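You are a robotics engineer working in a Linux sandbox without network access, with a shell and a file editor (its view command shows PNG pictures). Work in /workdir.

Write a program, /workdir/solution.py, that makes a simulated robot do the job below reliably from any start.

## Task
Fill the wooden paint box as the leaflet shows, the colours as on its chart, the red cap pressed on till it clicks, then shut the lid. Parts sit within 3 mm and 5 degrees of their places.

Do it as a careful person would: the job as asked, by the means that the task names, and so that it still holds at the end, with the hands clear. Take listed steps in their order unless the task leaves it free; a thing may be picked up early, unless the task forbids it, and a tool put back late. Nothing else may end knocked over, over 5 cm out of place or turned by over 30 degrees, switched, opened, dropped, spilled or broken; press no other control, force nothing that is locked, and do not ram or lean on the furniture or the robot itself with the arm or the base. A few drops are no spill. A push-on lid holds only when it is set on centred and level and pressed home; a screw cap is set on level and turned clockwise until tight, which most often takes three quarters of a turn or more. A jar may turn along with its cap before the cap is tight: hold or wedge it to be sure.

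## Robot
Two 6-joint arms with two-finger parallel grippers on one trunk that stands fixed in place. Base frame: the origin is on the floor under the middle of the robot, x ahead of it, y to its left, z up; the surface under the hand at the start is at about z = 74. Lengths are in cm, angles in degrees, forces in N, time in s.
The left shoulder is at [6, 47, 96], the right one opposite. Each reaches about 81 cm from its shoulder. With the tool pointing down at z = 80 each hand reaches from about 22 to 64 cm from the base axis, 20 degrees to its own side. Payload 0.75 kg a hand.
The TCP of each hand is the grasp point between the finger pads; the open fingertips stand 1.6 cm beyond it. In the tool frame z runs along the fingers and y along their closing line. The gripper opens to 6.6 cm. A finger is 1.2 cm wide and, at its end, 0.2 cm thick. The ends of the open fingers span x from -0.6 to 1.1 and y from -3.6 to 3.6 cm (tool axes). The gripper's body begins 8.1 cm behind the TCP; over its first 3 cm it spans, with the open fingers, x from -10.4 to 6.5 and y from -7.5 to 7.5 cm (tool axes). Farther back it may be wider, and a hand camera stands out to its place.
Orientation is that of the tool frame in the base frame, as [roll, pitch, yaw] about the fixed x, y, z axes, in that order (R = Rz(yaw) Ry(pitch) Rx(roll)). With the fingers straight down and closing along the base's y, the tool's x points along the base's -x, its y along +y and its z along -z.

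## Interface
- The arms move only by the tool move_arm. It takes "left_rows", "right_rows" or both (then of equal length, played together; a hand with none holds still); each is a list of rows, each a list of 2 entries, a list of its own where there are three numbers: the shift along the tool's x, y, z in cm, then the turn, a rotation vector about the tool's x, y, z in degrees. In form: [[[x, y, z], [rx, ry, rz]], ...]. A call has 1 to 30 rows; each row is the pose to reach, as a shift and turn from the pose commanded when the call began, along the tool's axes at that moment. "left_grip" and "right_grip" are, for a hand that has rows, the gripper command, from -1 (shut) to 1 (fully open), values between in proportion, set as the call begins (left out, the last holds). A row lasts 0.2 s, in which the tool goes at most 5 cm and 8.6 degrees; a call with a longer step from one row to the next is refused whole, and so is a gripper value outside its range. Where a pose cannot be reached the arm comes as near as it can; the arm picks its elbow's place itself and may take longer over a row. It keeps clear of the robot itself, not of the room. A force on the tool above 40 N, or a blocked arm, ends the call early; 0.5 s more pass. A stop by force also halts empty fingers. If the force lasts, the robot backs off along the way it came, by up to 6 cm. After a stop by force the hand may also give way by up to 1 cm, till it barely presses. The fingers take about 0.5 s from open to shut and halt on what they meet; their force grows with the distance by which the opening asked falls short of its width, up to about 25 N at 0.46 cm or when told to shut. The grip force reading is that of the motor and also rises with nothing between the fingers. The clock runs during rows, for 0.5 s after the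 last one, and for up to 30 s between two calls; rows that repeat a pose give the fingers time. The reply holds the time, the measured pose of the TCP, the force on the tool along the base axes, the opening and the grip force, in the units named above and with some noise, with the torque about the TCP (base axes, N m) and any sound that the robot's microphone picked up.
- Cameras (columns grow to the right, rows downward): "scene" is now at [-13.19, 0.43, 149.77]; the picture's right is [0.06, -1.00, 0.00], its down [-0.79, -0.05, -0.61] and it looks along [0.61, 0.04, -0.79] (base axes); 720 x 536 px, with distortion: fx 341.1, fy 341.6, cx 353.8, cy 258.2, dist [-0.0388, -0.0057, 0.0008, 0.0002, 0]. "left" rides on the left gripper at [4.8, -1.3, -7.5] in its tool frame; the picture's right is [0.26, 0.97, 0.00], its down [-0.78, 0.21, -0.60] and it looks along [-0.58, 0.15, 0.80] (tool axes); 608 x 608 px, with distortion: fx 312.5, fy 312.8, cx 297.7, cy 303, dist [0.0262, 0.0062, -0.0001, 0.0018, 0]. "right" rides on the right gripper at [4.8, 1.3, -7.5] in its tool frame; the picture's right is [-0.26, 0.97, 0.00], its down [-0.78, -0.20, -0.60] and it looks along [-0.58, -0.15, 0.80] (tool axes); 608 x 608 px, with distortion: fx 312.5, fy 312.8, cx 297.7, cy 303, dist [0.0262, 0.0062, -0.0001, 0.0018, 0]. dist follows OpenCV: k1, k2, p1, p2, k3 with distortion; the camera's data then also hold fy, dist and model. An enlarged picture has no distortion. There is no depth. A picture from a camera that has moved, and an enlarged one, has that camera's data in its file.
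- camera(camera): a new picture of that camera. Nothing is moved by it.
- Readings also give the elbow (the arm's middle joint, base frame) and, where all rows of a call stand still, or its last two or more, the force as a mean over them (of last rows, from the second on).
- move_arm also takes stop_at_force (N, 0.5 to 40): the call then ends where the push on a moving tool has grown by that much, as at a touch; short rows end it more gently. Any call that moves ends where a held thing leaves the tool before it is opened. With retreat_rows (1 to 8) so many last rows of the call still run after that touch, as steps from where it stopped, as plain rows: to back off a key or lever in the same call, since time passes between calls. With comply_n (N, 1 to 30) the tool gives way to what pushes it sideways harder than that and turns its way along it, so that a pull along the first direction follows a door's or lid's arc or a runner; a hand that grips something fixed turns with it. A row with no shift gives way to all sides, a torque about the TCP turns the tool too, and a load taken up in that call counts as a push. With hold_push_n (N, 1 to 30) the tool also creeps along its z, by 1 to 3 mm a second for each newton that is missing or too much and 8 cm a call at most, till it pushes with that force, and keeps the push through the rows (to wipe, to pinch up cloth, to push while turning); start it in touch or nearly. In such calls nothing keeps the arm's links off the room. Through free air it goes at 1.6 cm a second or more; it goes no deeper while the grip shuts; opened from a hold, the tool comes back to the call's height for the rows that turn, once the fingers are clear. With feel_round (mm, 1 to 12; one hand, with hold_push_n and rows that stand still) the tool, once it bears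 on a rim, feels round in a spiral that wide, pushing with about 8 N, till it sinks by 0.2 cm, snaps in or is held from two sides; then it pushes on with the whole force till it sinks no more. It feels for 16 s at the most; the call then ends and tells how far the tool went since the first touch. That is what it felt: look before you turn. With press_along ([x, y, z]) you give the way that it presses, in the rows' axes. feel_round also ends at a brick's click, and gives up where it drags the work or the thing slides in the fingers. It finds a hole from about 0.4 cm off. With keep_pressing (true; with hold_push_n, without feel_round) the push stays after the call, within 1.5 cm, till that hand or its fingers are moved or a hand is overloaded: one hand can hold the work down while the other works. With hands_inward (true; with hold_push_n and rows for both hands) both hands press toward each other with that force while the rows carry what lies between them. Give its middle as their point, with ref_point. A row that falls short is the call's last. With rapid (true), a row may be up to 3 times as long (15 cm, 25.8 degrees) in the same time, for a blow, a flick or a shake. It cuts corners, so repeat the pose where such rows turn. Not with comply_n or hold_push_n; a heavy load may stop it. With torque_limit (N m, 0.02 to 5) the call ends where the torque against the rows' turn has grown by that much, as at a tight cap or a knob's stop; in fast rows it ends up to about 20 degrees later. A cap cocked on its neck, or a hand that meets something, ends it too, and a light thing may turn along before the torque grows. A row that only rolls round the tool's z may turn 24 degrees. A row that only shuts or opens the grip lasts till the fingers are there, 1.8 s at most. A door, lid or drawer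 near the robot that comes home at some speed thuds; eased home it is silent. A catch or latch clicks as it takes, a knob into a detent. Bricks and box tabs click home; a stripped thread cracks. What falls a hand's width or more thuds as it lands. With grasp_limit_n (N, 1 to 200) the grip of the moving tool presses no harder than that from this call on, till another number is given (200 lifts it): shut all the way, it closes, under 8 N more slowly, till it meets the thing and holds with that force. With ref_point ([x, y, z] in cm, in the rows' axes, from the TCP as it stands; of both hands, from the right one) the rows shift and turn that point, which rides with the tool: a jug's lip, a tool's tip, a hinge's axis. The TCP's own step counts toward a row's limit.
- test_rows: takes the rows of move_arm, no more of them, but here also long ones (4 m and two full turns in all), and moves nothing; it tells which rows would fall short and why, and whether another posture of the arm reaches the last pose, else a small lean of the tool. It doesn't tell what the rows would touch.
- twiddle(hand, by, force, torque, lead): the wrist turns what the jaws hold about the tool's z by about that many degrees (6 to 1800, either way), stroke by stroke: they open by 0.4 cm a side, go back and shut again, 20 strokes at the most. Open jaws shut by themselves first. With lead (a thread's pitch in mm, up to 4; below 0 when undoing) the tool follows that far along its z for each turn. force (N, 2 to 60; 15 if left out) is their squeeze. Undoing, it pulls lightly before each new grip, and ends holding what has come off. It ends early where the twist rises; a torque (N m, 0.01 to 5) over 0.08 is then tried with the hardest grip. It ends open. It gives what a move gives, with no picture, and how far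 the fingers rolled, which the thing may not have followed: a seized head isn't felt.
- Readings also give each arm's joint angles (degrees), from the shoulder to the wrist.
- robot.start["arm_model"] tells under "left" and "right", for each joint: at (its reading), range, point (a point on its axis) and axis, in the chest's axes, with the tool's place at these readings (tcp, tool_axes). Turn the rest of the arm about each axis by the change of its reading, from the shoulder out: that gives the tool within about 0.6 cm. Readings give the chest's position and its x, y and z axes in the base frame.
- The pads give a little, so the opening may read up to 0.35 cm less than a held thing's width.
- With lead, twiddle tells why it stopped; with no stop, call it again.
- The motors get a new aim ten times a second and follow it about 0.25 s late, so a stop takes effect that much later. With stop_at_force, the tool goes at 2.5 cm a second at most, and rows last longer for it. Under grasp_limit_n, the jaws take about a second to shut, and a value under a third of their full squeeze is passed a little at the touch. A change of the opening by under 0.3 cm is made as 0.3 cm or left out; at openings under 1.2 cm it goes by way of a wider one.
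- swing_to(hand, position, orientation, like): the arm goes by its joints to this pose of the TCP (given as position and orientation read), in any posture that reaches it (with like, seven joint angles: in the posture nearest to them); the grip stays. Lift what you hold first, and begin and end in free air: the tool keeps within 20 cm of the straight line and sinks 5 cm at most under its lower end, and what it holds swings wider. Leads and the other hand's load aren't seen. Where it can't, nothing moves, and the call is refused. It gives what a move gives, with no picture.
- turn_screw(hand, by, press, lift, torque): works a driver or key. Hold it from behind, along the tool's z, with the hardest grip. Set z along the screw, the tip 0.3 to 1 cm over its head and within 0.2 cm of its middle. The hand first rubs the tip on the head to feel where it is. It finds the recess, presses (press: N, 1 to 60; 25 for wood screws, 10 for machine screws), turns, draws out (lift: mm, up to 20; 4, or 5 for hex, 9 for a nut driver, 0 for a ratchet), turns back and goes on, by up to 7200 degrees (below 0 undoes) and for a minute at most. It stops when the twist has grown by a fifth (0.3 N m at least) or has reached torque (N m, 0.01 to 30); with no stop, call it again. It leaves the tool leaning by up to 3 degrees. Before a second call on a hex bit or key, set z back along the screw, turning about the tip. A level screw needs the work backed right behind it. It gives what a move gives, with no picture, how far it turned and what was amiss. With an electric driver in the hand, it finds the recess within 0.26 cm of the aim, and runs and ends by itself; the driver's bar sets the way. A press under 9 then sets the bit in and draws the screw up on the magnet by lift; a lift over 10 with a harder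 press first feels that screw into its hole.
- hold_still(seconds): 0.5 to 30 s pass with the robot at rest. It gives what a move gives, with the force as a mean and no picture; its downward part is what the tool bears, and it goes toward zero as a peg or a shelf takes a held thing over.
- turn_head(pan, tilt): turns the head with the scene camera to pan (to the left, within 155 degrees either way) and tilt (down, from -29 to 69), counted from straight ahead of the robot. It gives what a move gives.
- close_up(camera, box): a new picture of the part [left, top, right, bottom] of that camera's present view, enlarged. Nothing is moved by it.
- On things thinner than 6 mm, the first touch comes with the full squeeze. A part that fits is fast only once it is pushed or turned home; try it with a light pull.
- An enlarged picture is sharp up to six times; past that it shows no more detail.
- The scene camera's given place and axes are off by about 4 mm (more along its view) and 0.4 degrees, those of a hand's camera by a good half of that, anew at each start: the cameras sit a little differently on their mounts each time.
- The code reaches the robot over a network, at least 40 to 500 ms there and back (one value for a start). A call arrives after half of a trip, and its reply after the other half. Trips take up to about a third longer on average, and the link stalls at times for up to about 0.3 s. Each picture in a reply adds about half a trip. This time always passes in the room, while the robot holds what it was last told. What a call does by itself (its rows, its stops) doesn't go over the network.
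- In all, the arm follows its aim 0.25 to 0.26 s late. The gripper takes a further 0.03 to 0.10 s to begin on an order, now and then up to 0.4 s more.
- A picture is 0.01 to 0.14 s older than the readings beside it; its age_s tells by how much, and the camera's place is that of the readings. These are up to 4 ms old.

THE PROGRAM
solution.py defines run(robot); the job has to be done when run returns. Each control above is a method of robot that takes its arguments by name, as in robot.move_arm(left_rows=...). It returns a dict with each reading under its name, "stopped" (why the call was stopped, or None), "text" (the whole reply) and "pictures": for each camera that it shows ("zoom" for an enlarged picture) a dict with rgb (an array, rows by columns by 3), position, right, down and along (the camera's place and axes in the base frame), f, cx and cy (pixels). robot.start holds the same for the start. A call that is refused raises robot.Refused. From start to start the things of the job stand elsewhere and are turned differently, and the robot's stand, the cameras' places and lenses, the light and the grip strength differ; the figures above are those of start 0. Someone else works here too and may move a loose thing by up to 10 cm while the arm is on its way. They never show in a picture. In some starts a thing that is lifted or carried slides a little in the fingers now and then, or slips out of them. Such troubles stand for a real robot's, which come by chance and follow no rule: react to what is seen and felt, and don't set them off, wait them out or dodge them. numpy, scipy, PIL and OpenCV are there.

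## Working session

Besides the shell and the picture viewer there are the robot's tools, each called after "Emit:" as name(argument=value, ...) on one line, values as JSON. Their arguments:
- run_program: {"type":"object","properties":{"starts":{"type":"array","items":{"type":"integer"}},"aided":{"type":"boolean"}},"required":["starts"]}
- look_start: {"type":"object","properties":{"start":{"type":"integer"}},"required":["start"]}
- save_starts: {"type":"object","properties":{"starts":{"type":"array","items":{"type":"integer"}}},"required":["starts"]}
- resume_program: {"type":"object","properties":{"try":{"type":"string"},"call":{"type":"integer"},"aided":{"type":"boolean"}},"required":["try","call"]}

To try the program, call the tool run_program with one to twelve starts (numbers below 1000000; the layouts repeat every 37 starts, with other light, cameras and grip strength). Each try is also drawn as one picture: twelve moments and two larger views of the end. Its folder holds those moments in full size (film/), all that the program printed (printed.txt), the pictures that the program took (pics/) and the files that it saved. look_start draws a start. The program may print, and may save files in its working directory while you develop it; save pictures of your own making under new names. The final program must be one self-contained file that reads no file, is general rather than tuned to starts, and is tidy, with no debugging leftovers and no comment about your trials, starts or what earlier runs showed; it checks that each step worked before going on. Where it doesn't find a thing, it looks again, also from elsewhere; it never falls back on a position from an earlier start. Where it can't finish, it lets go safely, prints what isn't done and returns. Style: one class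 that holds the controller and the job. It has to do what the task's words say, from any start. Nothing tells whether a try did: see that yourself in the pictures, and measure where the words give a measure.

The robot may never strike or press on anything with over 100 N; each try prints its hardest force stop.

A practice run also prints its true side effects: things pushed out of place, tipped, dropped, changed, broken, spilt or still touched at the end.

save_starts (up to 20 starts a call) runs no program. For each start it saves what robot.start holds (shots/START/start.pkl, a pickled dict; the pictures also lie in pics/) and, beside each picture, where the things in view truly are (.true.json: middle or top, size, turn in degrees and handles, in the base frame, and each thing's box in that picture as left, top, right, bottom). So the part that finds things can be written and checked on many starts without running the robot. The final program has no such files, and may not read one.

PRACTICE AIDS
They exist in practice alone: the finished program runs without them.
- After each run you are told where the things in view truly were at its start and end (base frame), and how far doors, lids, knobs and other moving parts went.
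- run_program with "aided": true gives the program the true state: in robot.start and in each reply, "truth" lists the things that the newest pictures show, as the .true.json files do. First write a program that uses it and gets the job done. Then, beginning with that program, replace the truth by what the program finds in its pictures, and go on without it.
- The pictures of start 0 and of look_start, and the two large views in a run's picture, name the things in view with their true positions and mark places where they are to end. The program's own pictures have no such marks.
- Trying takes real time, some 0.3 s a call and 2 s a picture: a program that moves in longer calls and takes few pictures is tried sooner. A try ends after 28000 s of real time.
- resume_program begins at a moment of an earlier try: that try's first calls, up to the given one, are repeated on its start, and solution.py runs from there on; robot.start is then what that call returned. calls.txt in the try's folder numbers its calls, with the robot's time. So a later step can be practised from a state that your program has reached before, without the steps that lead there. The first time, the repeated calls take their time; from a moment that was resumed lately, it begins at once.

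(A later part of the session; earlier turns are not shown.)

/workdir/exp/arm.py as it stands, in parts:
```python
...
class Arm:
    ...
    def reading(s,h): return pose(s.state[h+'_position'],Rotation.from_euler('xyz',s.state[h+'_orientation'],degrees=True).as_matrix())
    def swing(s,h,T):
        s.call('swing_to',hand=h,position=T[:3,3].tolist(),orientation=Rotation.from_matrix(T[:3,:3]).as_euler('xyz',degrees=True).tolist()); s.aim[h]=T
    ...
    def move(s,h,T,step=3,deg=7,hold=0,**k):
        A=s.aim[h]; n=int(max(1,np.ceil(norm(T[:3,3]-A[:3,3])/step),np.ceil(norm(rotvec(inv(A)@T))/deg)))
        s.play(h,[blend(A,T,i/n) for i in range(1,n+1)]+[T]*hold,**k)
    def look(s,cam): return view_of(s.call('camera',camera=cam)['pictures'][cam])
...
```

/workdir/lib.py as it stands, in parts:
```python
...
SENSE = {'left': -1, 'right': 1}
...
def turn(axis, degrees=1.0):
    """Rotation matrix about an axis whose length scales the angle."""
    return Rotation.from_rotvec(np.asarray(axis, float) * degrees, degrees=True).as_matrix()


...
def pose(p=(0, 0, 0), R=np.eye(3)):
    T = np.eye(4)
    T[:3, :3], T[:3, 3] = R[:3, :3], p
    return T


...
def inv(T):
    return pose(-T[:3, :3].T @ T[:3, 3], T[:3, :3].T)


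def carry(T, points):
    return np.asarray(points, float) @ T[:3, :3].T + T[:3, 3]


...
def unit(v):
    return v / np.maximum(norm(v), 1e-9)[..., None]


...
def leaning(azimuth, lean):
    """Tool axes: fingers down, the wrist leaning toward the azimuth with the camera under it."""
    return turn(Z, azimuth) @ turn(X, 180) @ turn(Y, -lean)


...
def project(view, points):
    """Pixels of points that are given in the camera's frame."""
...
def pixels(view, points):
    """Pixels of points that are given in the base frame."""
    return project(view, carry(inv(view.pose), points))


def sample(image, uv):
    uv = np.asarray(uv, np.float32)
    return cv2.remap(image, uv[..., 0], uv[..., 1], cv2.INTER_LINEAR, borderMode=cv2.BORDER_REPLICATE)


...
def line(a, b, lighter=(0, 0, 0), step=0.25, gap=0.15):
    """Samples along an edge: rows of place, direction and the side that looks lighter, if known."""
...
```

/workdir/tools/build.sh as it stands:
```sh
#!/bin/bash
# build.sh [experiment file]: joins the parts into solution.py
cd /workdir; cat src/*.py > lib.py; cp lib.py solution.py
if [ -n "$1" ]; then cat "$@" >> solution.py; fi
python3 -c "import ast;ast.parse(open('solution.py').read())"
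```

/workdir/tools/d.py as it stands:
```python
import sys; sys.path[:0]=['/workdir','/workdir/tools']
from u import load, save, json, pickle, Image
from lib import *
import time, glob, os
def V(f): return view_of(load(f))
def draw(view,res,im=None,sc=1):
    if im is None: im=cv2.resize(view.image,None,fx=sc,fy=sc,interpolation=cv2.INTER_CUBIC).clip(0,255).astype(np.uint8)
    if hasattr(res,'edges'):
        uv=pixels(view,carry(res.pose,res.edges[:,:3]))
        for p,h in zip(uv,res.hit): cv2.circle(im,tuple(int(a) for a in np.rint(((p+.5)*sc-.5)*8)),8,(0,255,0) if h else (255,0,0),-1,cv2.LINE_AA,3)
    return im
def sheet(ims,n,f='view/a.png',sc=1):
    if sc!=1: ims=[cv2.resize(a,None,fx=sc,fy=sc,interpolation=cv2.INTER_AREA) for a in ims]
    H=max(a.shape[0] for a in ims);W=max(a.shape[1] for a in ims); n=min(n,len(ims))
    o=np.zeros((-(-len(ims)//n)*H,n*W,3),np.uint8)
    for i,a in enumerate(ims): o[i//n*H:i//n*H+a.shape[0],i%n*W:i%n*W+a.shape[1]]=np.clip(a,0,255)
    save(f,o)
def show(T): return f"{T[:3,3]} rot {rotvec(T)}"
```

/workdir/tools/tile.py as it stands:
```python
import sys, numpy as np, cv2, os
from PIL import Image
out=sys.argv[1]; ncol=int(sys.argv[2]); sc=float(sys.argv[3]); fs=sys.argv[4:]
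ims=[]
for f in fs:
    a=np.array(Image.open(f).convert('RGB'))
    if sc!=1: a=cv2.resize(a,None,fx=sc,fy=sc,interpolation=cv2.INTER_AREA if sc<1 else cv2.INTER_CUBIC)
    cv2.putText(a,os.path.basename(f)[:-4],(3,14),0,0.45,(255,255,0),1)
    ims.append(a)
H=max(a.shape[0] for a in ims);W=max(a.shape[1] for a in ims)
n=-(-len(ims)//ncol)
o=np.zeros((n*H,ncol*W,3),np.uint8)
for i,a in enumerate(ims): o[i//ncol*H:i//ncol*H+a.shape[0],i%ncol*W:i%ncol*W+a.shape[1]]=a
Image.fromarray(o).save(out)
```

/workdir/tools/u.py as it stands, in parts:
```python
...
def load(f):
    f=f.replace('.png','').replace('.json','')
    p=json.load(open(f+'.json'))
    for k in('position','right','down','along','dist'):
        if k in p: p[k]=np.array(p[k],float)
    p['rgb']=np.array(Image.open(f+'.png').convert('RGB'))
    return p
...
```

View /workdir/view/a.png

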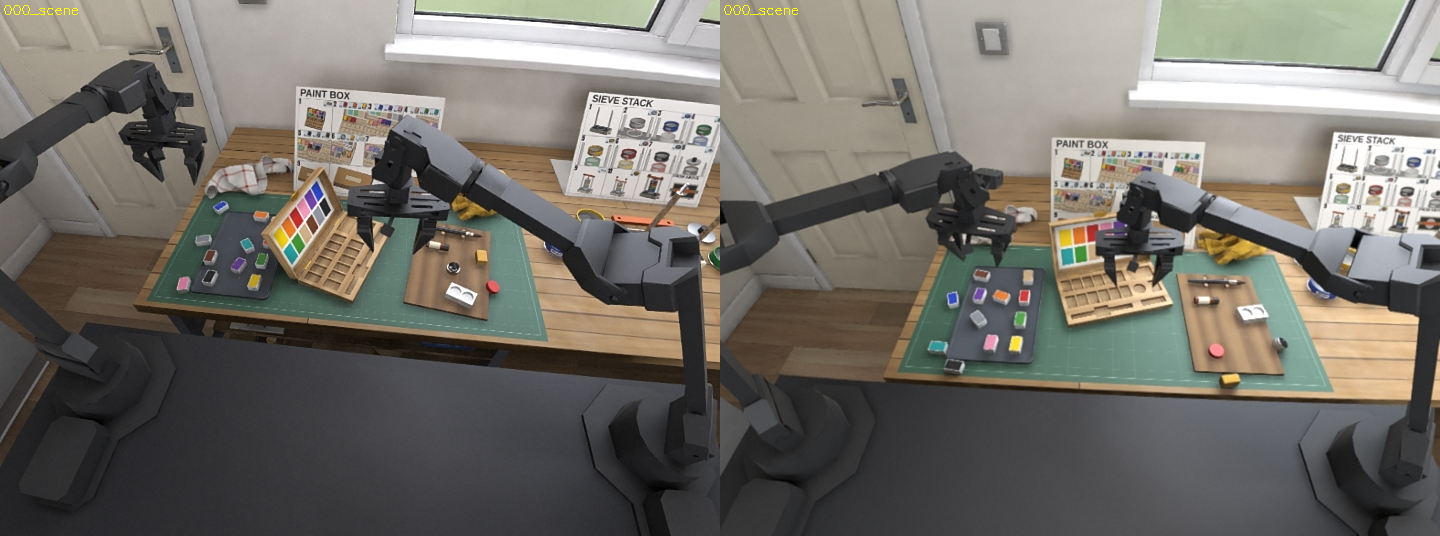

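```bash
cd /workdir && cat > exp/e8.py <<'EOF'
def run(robot):
    a=Arm(robot); log=[]
    for h in ('left','right'):
        a.swing(h,pose([50,-SENSE[h]*40,115],leaning(180,85)))
    for g in (1,.5,0,-.3,-.7,-1):
        for h in ('left','right'):
            a.move(h,a.aim[h],grip=g,hold=3)
            v=a.look(h); log.append((h,g,a.state[h+'_width'],inv(a.reading(h))@v.pose))
            print(h,g,a.state[h+'_width'],a.state[h+'_finger_force'])
    pickle.dump(log,open('log8.pkl','wb'))
EOF
tools/build.sh exp/arm.py exp/e8.py
```

```text
(no output)
```

Emit:
run_program(starts=[24,3])

```text
start 24: the program ran to its end; ended at 25 s after 26 calls; force stops 0; side effects: none; picture: runs/015_start24/film.png
truly, at the start (base frame, cm): wooden paint box middle [49.6, -1.5, 74.8], turned -86.0 degrees; yellow paint pan middle [42.4, 20.5, 75.2], turned -95.0 degrees; orange paint pan middle [63.4, 25.1, 75.2], turned -93.0 degrees; red paint pan middle [56.2, 19.7, 75.2], turned -91.0 degrees; pink paint pan middle [41.2, 27.0, 75.2], turned 46.0 degrees; purple paint pan middle [60.9, 31.5, 75.2], turned 44.0 degrees; blue paint pan middle [52.0, 38.8, 74.8], turned -90.0 degrees; teal paint pan middle [47.7, 27.7, 75.2], turned 79.0 degrees; green paint pan middle [49.3, 20.1, 75.2], turned -93.0 degrees; beige paint pan middle [63.1, 19.3, 75.2], turned -89.0 degrees; brown paint pan middle [50.3, 32.8, 75.2], turned 63.0 degrees; grey paint pan middle [56.5, 25.5, 75.2], turned -87.0 degrees; black paint pan middle [43.1, 32.0, 75.2], turned -97.0 degrees; mixing dish middle [57.7, -39.3, 75.5], turned -35.0 degrees; lifting pad middle [48.8, -44.7, 74.9], turned 11.0 degrees; water pot middle [44.8, -33.5, 75.8], turned 147.0 degrees
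truly, at the end (base frame, cm): wooden paint box middle [49.6, -1.5, 74.8], turned -86.0 degrees; yellow paint pan middle [42.4, 20.5, 75.2], turned -95.0 degrees; orange paint pan middle [63.4, 25.1, 75.2], turned -93.0 degrees; red paint pan middle [56.2, 19.7, 75.2], turned -91.0 degrees; pink paint pan middle [41.2, 27.0, 75.2], turned 46.0 degrees; purple paint pan middle [60.9, 31.5, 75.2], turned 44.0 degrees; blue paint pan middle [52.0, 38.8, 74.8], turned -90.0 degrees; teal paint pan middle [47.7, 27.7, 75.2], turned 79.0 degrees; green paint pan middle [49.3, 20.1, 75.2], turned -93.0 degrees; beige paint pan middle [63.1, 19.3, 75.2], turned -89.0 degrees; brown paint pan middle [50.3, 32.8, 75.2], turned 63.0 degrees; grey paint pan middle [56.5, 25.5, 75.2], turned -87.0 degrees; black paint pan middle [43.1, 32.0, 75.2], turned -97.0 degrees; mixing dish middle [57.7, -39.3, 75.5], turned -35.0 degrees; lifting pad middle [48.8, -44.7, 74.9], turned 11.0 degrees; water pot middle [44.8, -33.5, 75.8], turned 147.0 degrees
left 1 6.59 0.1
right 1 6.59 0.0
left 0.5 5.0 0.0
right 0.5 5.0 0.1
left 0 3.31 0.0
right 0 3.31 0.0
left -0.3 2.3 0.1
right -0.3 2.3 0.0
left -0.7 1.01 0.0
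right -0.7 1.01 0.0
left -1 0.0 25.6
right -1 0.0 26.4

start 3: the program ran to its end; ended at 26 s after 26 calls; force stops 0; side effects: none; picture: runs/015_start3/film.png
truly, at the start (base frame, cm): wooden paint box middle [49.5, 9.4, 74.8], turned -18.0 degrees; yellow paint pan middle [37.1, 31.2, 75.2], turned -92.0 degrees; orange paint pan middle [60.1, 35.9, 75.2], turned 177.0 degrees; red paint pan middle [50.9, 31.2, 75.2], turned -88.0 degrees; pink paint pan middle [34.6, 48.9, 74.8], turned 102.0 degrees; purple paint pan middle [41.8, 36.8, 75.2], turned -106.0 degrees; blue paint pan middle [62.9, 49.2, 74.8], turned 58.0 degrees; teal paint pan middle [48.7, 36.6, 75.2], turned 130.0 degrees; green paint pan middle [44.0, 31.2, 75.2], turned -90.0 degrees; brown paint pan middle [43.7, 45.2, 75.2], turned 91.0 degrees; grey paint pan middle [49.6, 49.5, 74.8], turned 14.0 degrees; black paint pan middle [37.1, 42.8, 75.2], turned -94.0 degrees; mixing dish middle [38.9, -19.4, 75.6], turned 65.0 degrees; lifting pad middle [51.4, -25.5, 75.7], turned -91.0 degrees; water pot middle [46.9, -18.0, 75.8], turned 159.0 degrees; travel brush middle [60.0, -19.1, 75.8], turned 172.0 degrees
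truly, at the end (base frame, cm): wooden paint box middle [49.5, 9.4, 74.8], turned -18.0 degrees; yellow paint pan middle [37.1, 31.2, 75.2], turned -92.0 degrees; orange paint pan middle [60.1, 35.9, 75.2], turned 177.0 degrees; red paint pan middle [50.9, 31.2, 75.2], turned -88.0 degrees; pink paint pan middle [34.6, 48.9, 74.8], turned 102.0 degrees; purple paint pan middle [41.8, 36.8, 75.2], turned -106.0 degrees; blue paint pan middle [62.9, 49.2, 74.8], turned 58.0 degrees; teal paint pan middle [48.7, 36.6, 75.2], turned 130.0 degrees; green paint pan middle [44.0, 31.2, 75.2], turned -90.0 degrees; brown paint pan middle [43.7, 45.2, 75.2], turned 91.0 degrees; grey paint pan middle [49.6, 49.5, 74.8], turned 14.0 degrees; black paint pan middle [37.1, 42.8, 75.2], turned -94.0 degrees; mixing dish middle [38.9, -19.4, 75.6], turned 65.0 degrees; lifting pad middle [51.4, -25.5, 75.7], turned -91.0 degrees; water pot middle [46.9, -18.0, 75.8], turned 159.0 degrees; travel brush middle [60.0, -19.1, 75.8], turned 172.0 degrees
left 1 6.6 0.1
right 1 6.6 0.1
left 0.5 5.0 0.1
right 0.5 5.0 0.1
left 0 3.3 0.0
right 0 3.3 0.0
left -0.3 2.31 0.2
right -0.3 2.31 0.0
left -0.7 0.99 0.1
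right -0.7 0.99 0.1
left -1 0.0 25.8
right -1 0.0 25.8
```

```bash
cd /workdir && P=runs/015_start24/pics; ls $P | tr '\n' ' '; python3 tools/tile.py view/a.png 3 0.9 $P/004_left.png $P/012_left.png $P/024_left.png $P/006_right.png $P/014_right.png $P/026_right.png
```

```text
000_left.json 000_left.png 000_right.json 000_right.png 000_scene.json 000_scene.png 005_left.json 005_left.png 007_right.json 007_right.png 009_left.json 009_left.png 012_right.json 012_right.png 014_left.json 014_left.png 016_right.json 016_right.png 018_left.json 018_left.png 021_right.json 021_right.png 023_left.json 023_left.png 025_right.json 025_right.png 028_left.json 028_left.png 030_right.json 030_right.png Traceback (most recent call last):
  File "/workdir/tools/tile.py", line 6, in <module>
    a=np.array(Image.open(f).convert('RGB'))
               ~~~~~~~~~~^^^
    fp = builtins.open(filename, "rb")
FileNotFoundError: [Errno 2] No such file or directory: 'runs/015_start24/pics/004_left.png'
```

View /workdir/view/a.png

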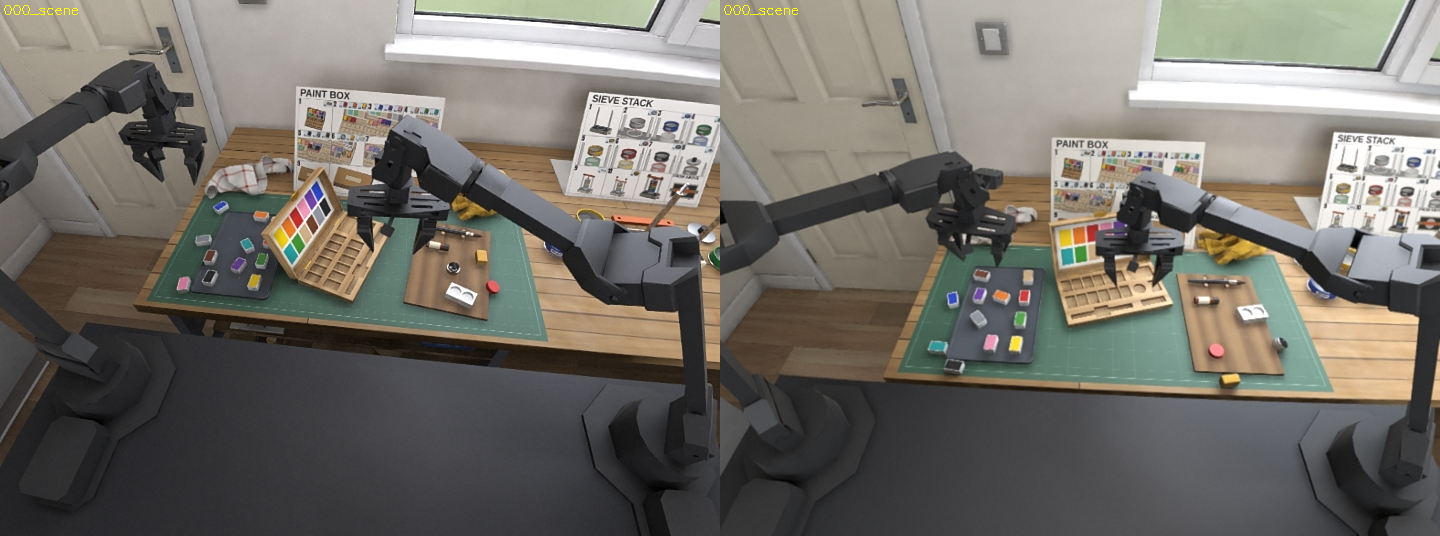

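```bash
cd /workdir && P=runs/015_start24/pics; python3 tools/tile.py view/a.png 3 0.9 $P/005_left.png $P/014_left.png $P/028_left.png $P/007_right.png $P/016_right.png $P/030_right.png
```

```text
(no output)
```

View /workdir/view/a.png

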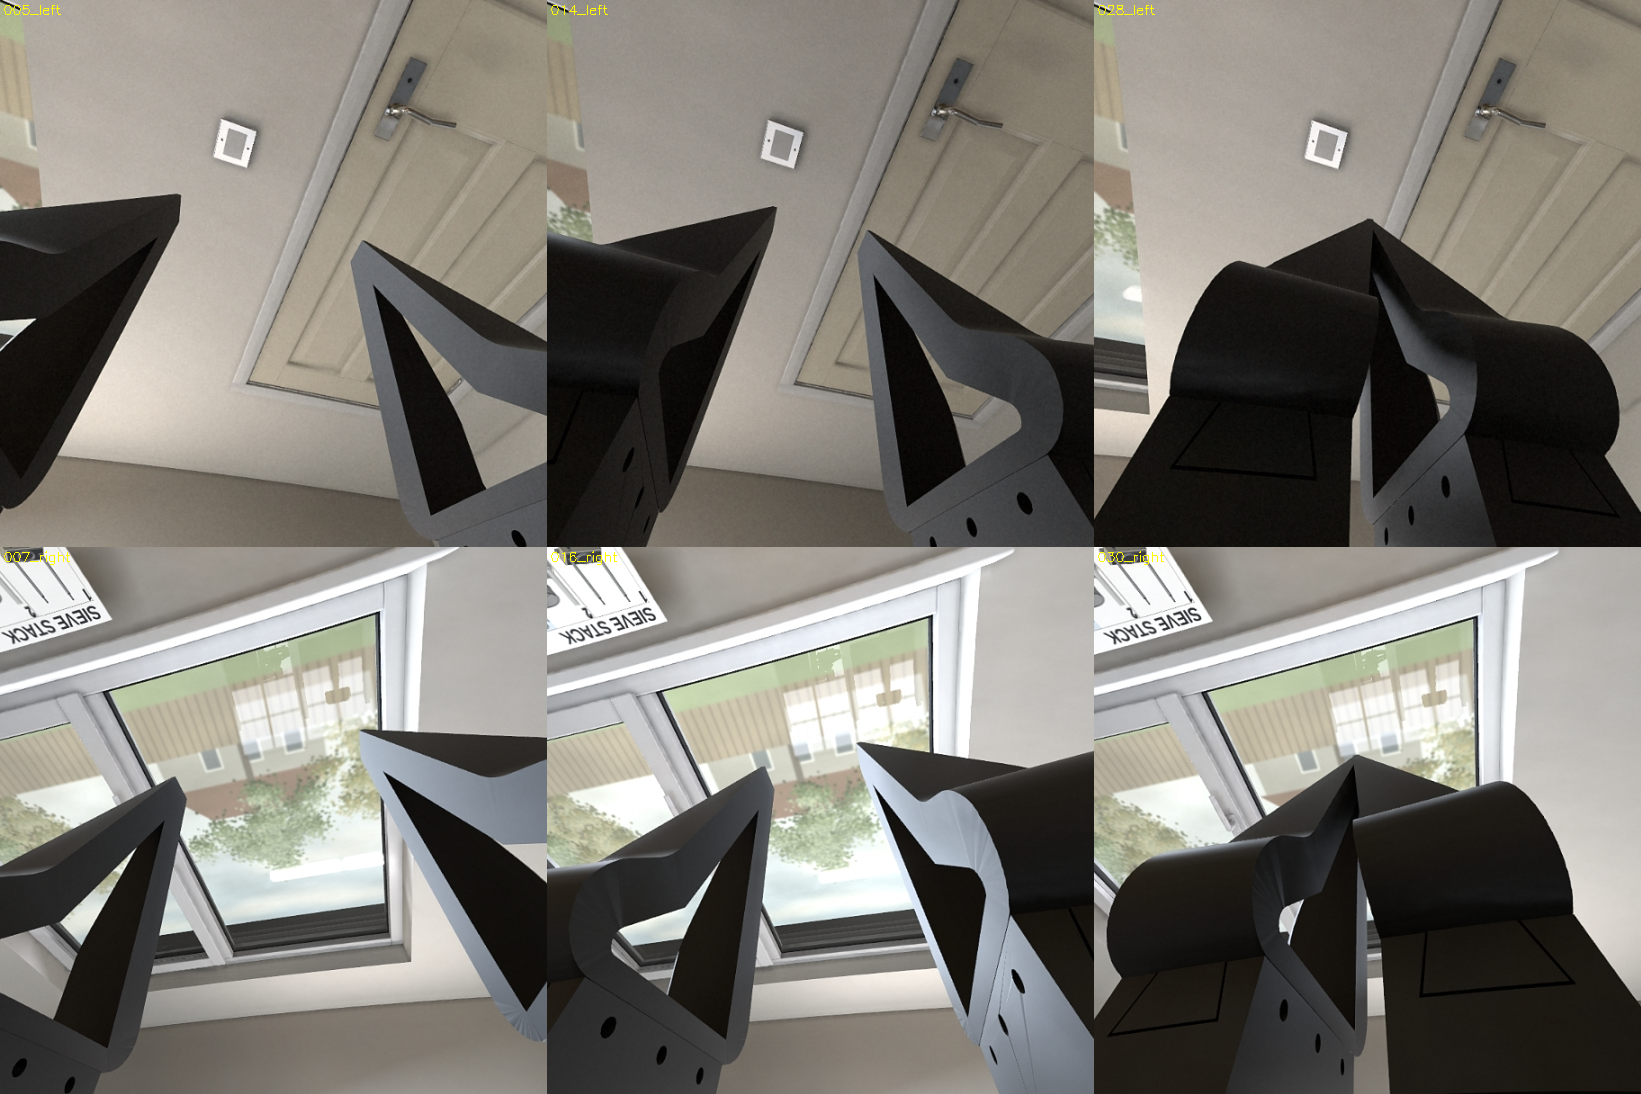

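```bash
cd /workdir && cat > /tmp/g1.py <<'EOF'
import sys; sys.path.insert(0,'/workdir/tools')
from d import *
from scipy.optimize import least_squares
views=[]
for ci,(s,h) in enumerate([(24,'left'),(24,'right'),(3,'left'),(3,'right')]):
    log=[l for l in pickle.load(open(f'runs/015_start{s}/log8.pkl','rb')) if l[0]==h]
    fs=sorted(glob.glob(f'runs/015_start{s}/pics/*_{h}.png'))[1:]
    for l,f in zip(log,fs):
        v=V(f); v.pose=l[3]; v.w=l[2]; v.ci=ci; v.h=h
        if l[2]>3: views.append(v)
    print(s,h,show(log[0][3]))
def lines(p,w,s):
    x0,x1,t,a,b,c,e=p; L=3.2
    P=lambda x,y,z:np.array([x,s*(w/2+y),z])
    return [(P(x1,t,1.6),P(x1+b*L,t+c*L,1.6-L)),(P(x0,0,1.6),P(x0-a*L,e*L,1.6-L)),(P(x0,0,1.6),P(x1,0,1.6)),(P(x1,0,1.6),P(x1,t,1.6))]
def pts(v,x):
    M=pose(x[7+6*v.ci:10+6*v.ci],turn(x[10+6*v.ci:13+6*v.ci]))
    C=pose(M[:3,3]+v.pose[:3,3],M[:3,:3]@v.pose[:3,:3]); out=[]
    for s in(-1,1):
        for k,(a,b) in enumerate(lines(x[:7],v.w,s)):
            sh=np.linspace(.1,.95,14) if k<2 else np.array([.3,.5,.7]) if k==2 else np.array([.5])
            q=a+sh[:,None]*(b-a); uv=project(v,carry(inv(C),q)); d=unit(project(v,carry(inv(C),q+.01*(b-a)))-uv)
            n=d[:,::-1]*[1,-1]
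            cen=project(v,carry(inv(C),[[0,s*(v.w/2+.4),0]]))
            n*=np.sign(((uv-cen)*n).sum(1))[:,None]
            if k==2 and v.w<4 and s*v.pose[1,3]>0: continue
            out.append(np.c_[uv,n])
    return np.vstack(out)
x=np.r_[-.6,.6,.2,.33,.33,.3,0,np.zeros(24)]
for reach in(30,20,12,6,4,3):
    obs=[]
    for v in views:
        P=pts(v,x); o=np.arange(-reach-1,reach+2); g=cv2.GaussianBlur(v.image.mean(2),(0,0),.8)
        S=sample(g,P[:,None,:2]+o[:,None]*P[:,None,2:]); D=(S[:,2:]-S[:,:-2])
        k=D[:,1:-1].argmax(1)+1; r=np.arange(len(k)); fr=.5*(D[r,k-1]-D[r,k+1])/np.minimum(D[r,k-1]-2*D[r,k]+D[r,k+1],-1e-6)
        obs.append((P[:,:2]+(k-reach+np.clip(fr,-1,1))[:,None]*P[:,2:],D[r,k]>12))
    def res(x):
        o=[]
        for v,(q,ok) in zip(views,obs):
            P=pts(v,x); o.append((((q-P[:,:2])*P[:,2:]).sum(1)*ok))
        return np.r_[np.concatenate(o),x[7:]/np.tile([.15,.15,.2,.25,.25,.25],4)*.7,(x[1]-x[0]-1.2)/.05]
    f=least_squares(res,x,loss='cauchy',f_scale=max(.5,reach/8)); x=f.x
    print(reach,np.round(x[:7],3),np.median(np.abs(f.fun)))
print(x[7:].reshape(4,6))
ims=[]
for v in views[:6]:
    im=v.image.astype(np.uint8).copy()
    for p in pts(v,x): cv2.circle(im,(int(round(p[0])),int(round(p[1]))),1,(255,0,0),-1)
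    ims.append(im[150:450])
sheet(ims,3,sc=.9)
EOF
python3 /tmp/g1.py
```

```text
24 left [ 4.69 -1.25 -7.52] rot [-31.16 -23.92  72.49]
24 right [ 4.77  1.21 -7.45] rot [-25.77 -33.24 100.89]
3 left [ 4.7  -1.27 -7.49] rot [-31.22 -23.95  72.47]
3 right [ 4.75  1.3  -7.54] rot [-25.77 -33.32 100.83]
30 [-0.25  0.75  0.06  0.39  0.17  0.54  0.12] 0.7222579557242277
20 [-0.28  0.73  0.07  0.39  0.18  0.5   0.11] 0.5250913681478633
12 [-0.32  0.68  0.08  0.38  0.18  0.49  0.1 ] 0.4130532738290591
6 [-0.37  0.62  0.08  0.39  0.19  0.48  0.1 ] 0.3771107170555933
4 [-0.42  0.58  0.09  0.4   0.18  0.49  0.11] 0.3223499979495791
3 [-0.42  0.58  0.09  0.4   0.18  0.49  0.11] 0.3149822518819601
[[ 0.03 -0.27  0.03 -0.43 -0.05 -0.53]
 [-0.61 -0.03  0.69  2.01  0.02 -0.28]
 [ 0.04  0.1  -0.45  0.03 -0.07 -0.24]
 [-0.21  0.06  0.64  3.09  0.36  0.31]]
```

View /workdir/view/a.png

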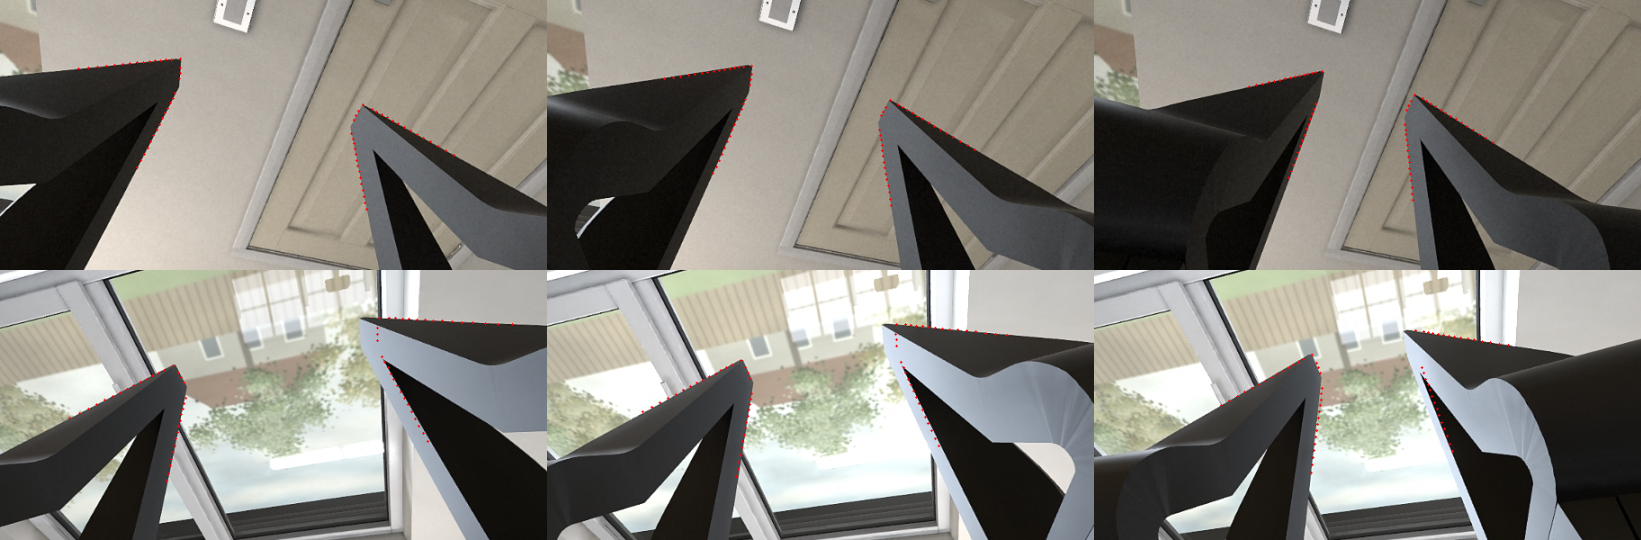

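```bash
cd /workdir && sed -i 's/x=np.r_\[-.6,.6,.2,.33,.33,.3,0,np.zeros(24)\]/x=np.r_[-.5,.5,.09,.4,.18,.49,.1,np.zeros(24)]/; s/for reach in(30,20,12,6,4,3)/for reach in(14,12,10,6,4,3,3)/; s/g=cv2.GaussianBlur(v.image.mean(2),(0,0),.8)/g=cv2.GaussianBlur(v.image.mean(2),(0,0),.8) if v.h=="left" else cv2.GaussianBlur(v.image.mean(2)-3*np.maximum(v.image[...,2]-v.image[...,0],0),(0,0),.8)/' /tmp/g1.py && python3 /tmp/g1.py
```

```text
24 left [ 4.69 -1.25 -7.52] rot [-31.16 -23.92  72.49]
24 right [ 4.77  1.21 -7.45] rot [-25.77 -33.24 100.89]
3 left [ 4.7  -1.27 -7.49] rot [-31.22 -23.95  72.47]
3 right [ 4.75  1.3  -7.54] rot [-25.77 -33.32 100.83]
14 [-0.45  0.53  0.2   0.38  0.2   0.44  0.11] 0.3427042868320952
12 [-0.43  0.57  0.14  0.36  0.2   0.43  0.1 ] 0.34067254461537955
10 [-0.44  0.56  0.14  0.36  0.2   0.44  0.1 ] 0.29839002130387227
6 [-0.46  0.54  0.14  0.35  0.2   0.43  0.09] 0.28039446020930187
4 [-0.47  0.54  0.14  0.35  0.2   0.44  0.09] 0.23583291958294497
3 [-0.47  0.54  0.14  0.35  0.2   0.44  0.09] 0.22738967750204003
3 [-0.47  0.54  0.14  0.35  0.2   0.44  0.09] 0.22224912806127994
[[-0.01 -0.19  0.01 -0.1   0.05 -0.38]
 [-0.37 -0.01 -0.15  0.12 -0.13 -0.08]
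 [ 0.    0.21 -0.46  0.5  -0.01 -0.  ]
 [ 0.05 -0.08 -0.15  0.43  0.01  0.03]]
```

View /workdir/view/a.png

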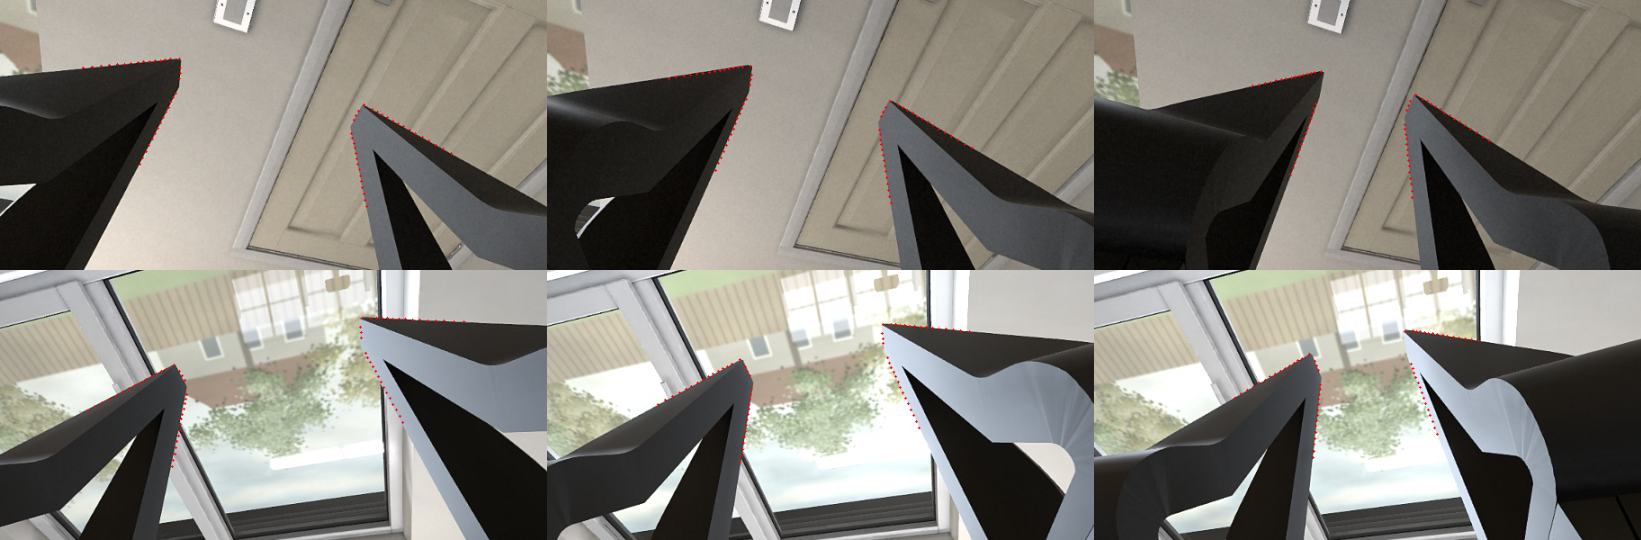

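```bash
cd /workdir && cat > /tmp/m1.py <<'EOF'
import sys; sys.path.insert(0,'/workdir/tools')
from d import *
ims=[]
for s in (3,9,12,13,23,30,33,34,36):
    v=V(f'shots/{s}/pics/000_scene.png'); sc=4
    xs=np.arange(85,10,-1/sc); ys=np.arange(62,-68,-1/sc)
    P=np.stack(np.broadcast_arrays(xs[:,None],ys[None,:],74.),-1)
    im=sample(v.image,pixels(v,P)).astype(np.uint8).copy()
    for x in range(20,81,10): cv2.putText(im,str(x),(0,int((85-x)*sc)+4),0,.35,(255,255,0),1); cv2.line(im,(18,int((85-x)*sc)),(28,int((85-x)*sc)),(255,255,0))
    for y in range(-60,61,20): cv2.putText(im,str(y),(int((62-y)*sc)-8,295),0,.35,(255,255,0),1)
    for sh in(47,-47): cv2.circle(im,(int((62-sh)*sc),int(79*sc)),68*sc,(255,0,0),1)
    cv2.putText(im,str(s),(30,14),0,.5,(255,0,255),2)
    ims.append(im)
sheet(ims,3)
EOF
python3 /tmp/m1.py
```

```text
(no output)
```

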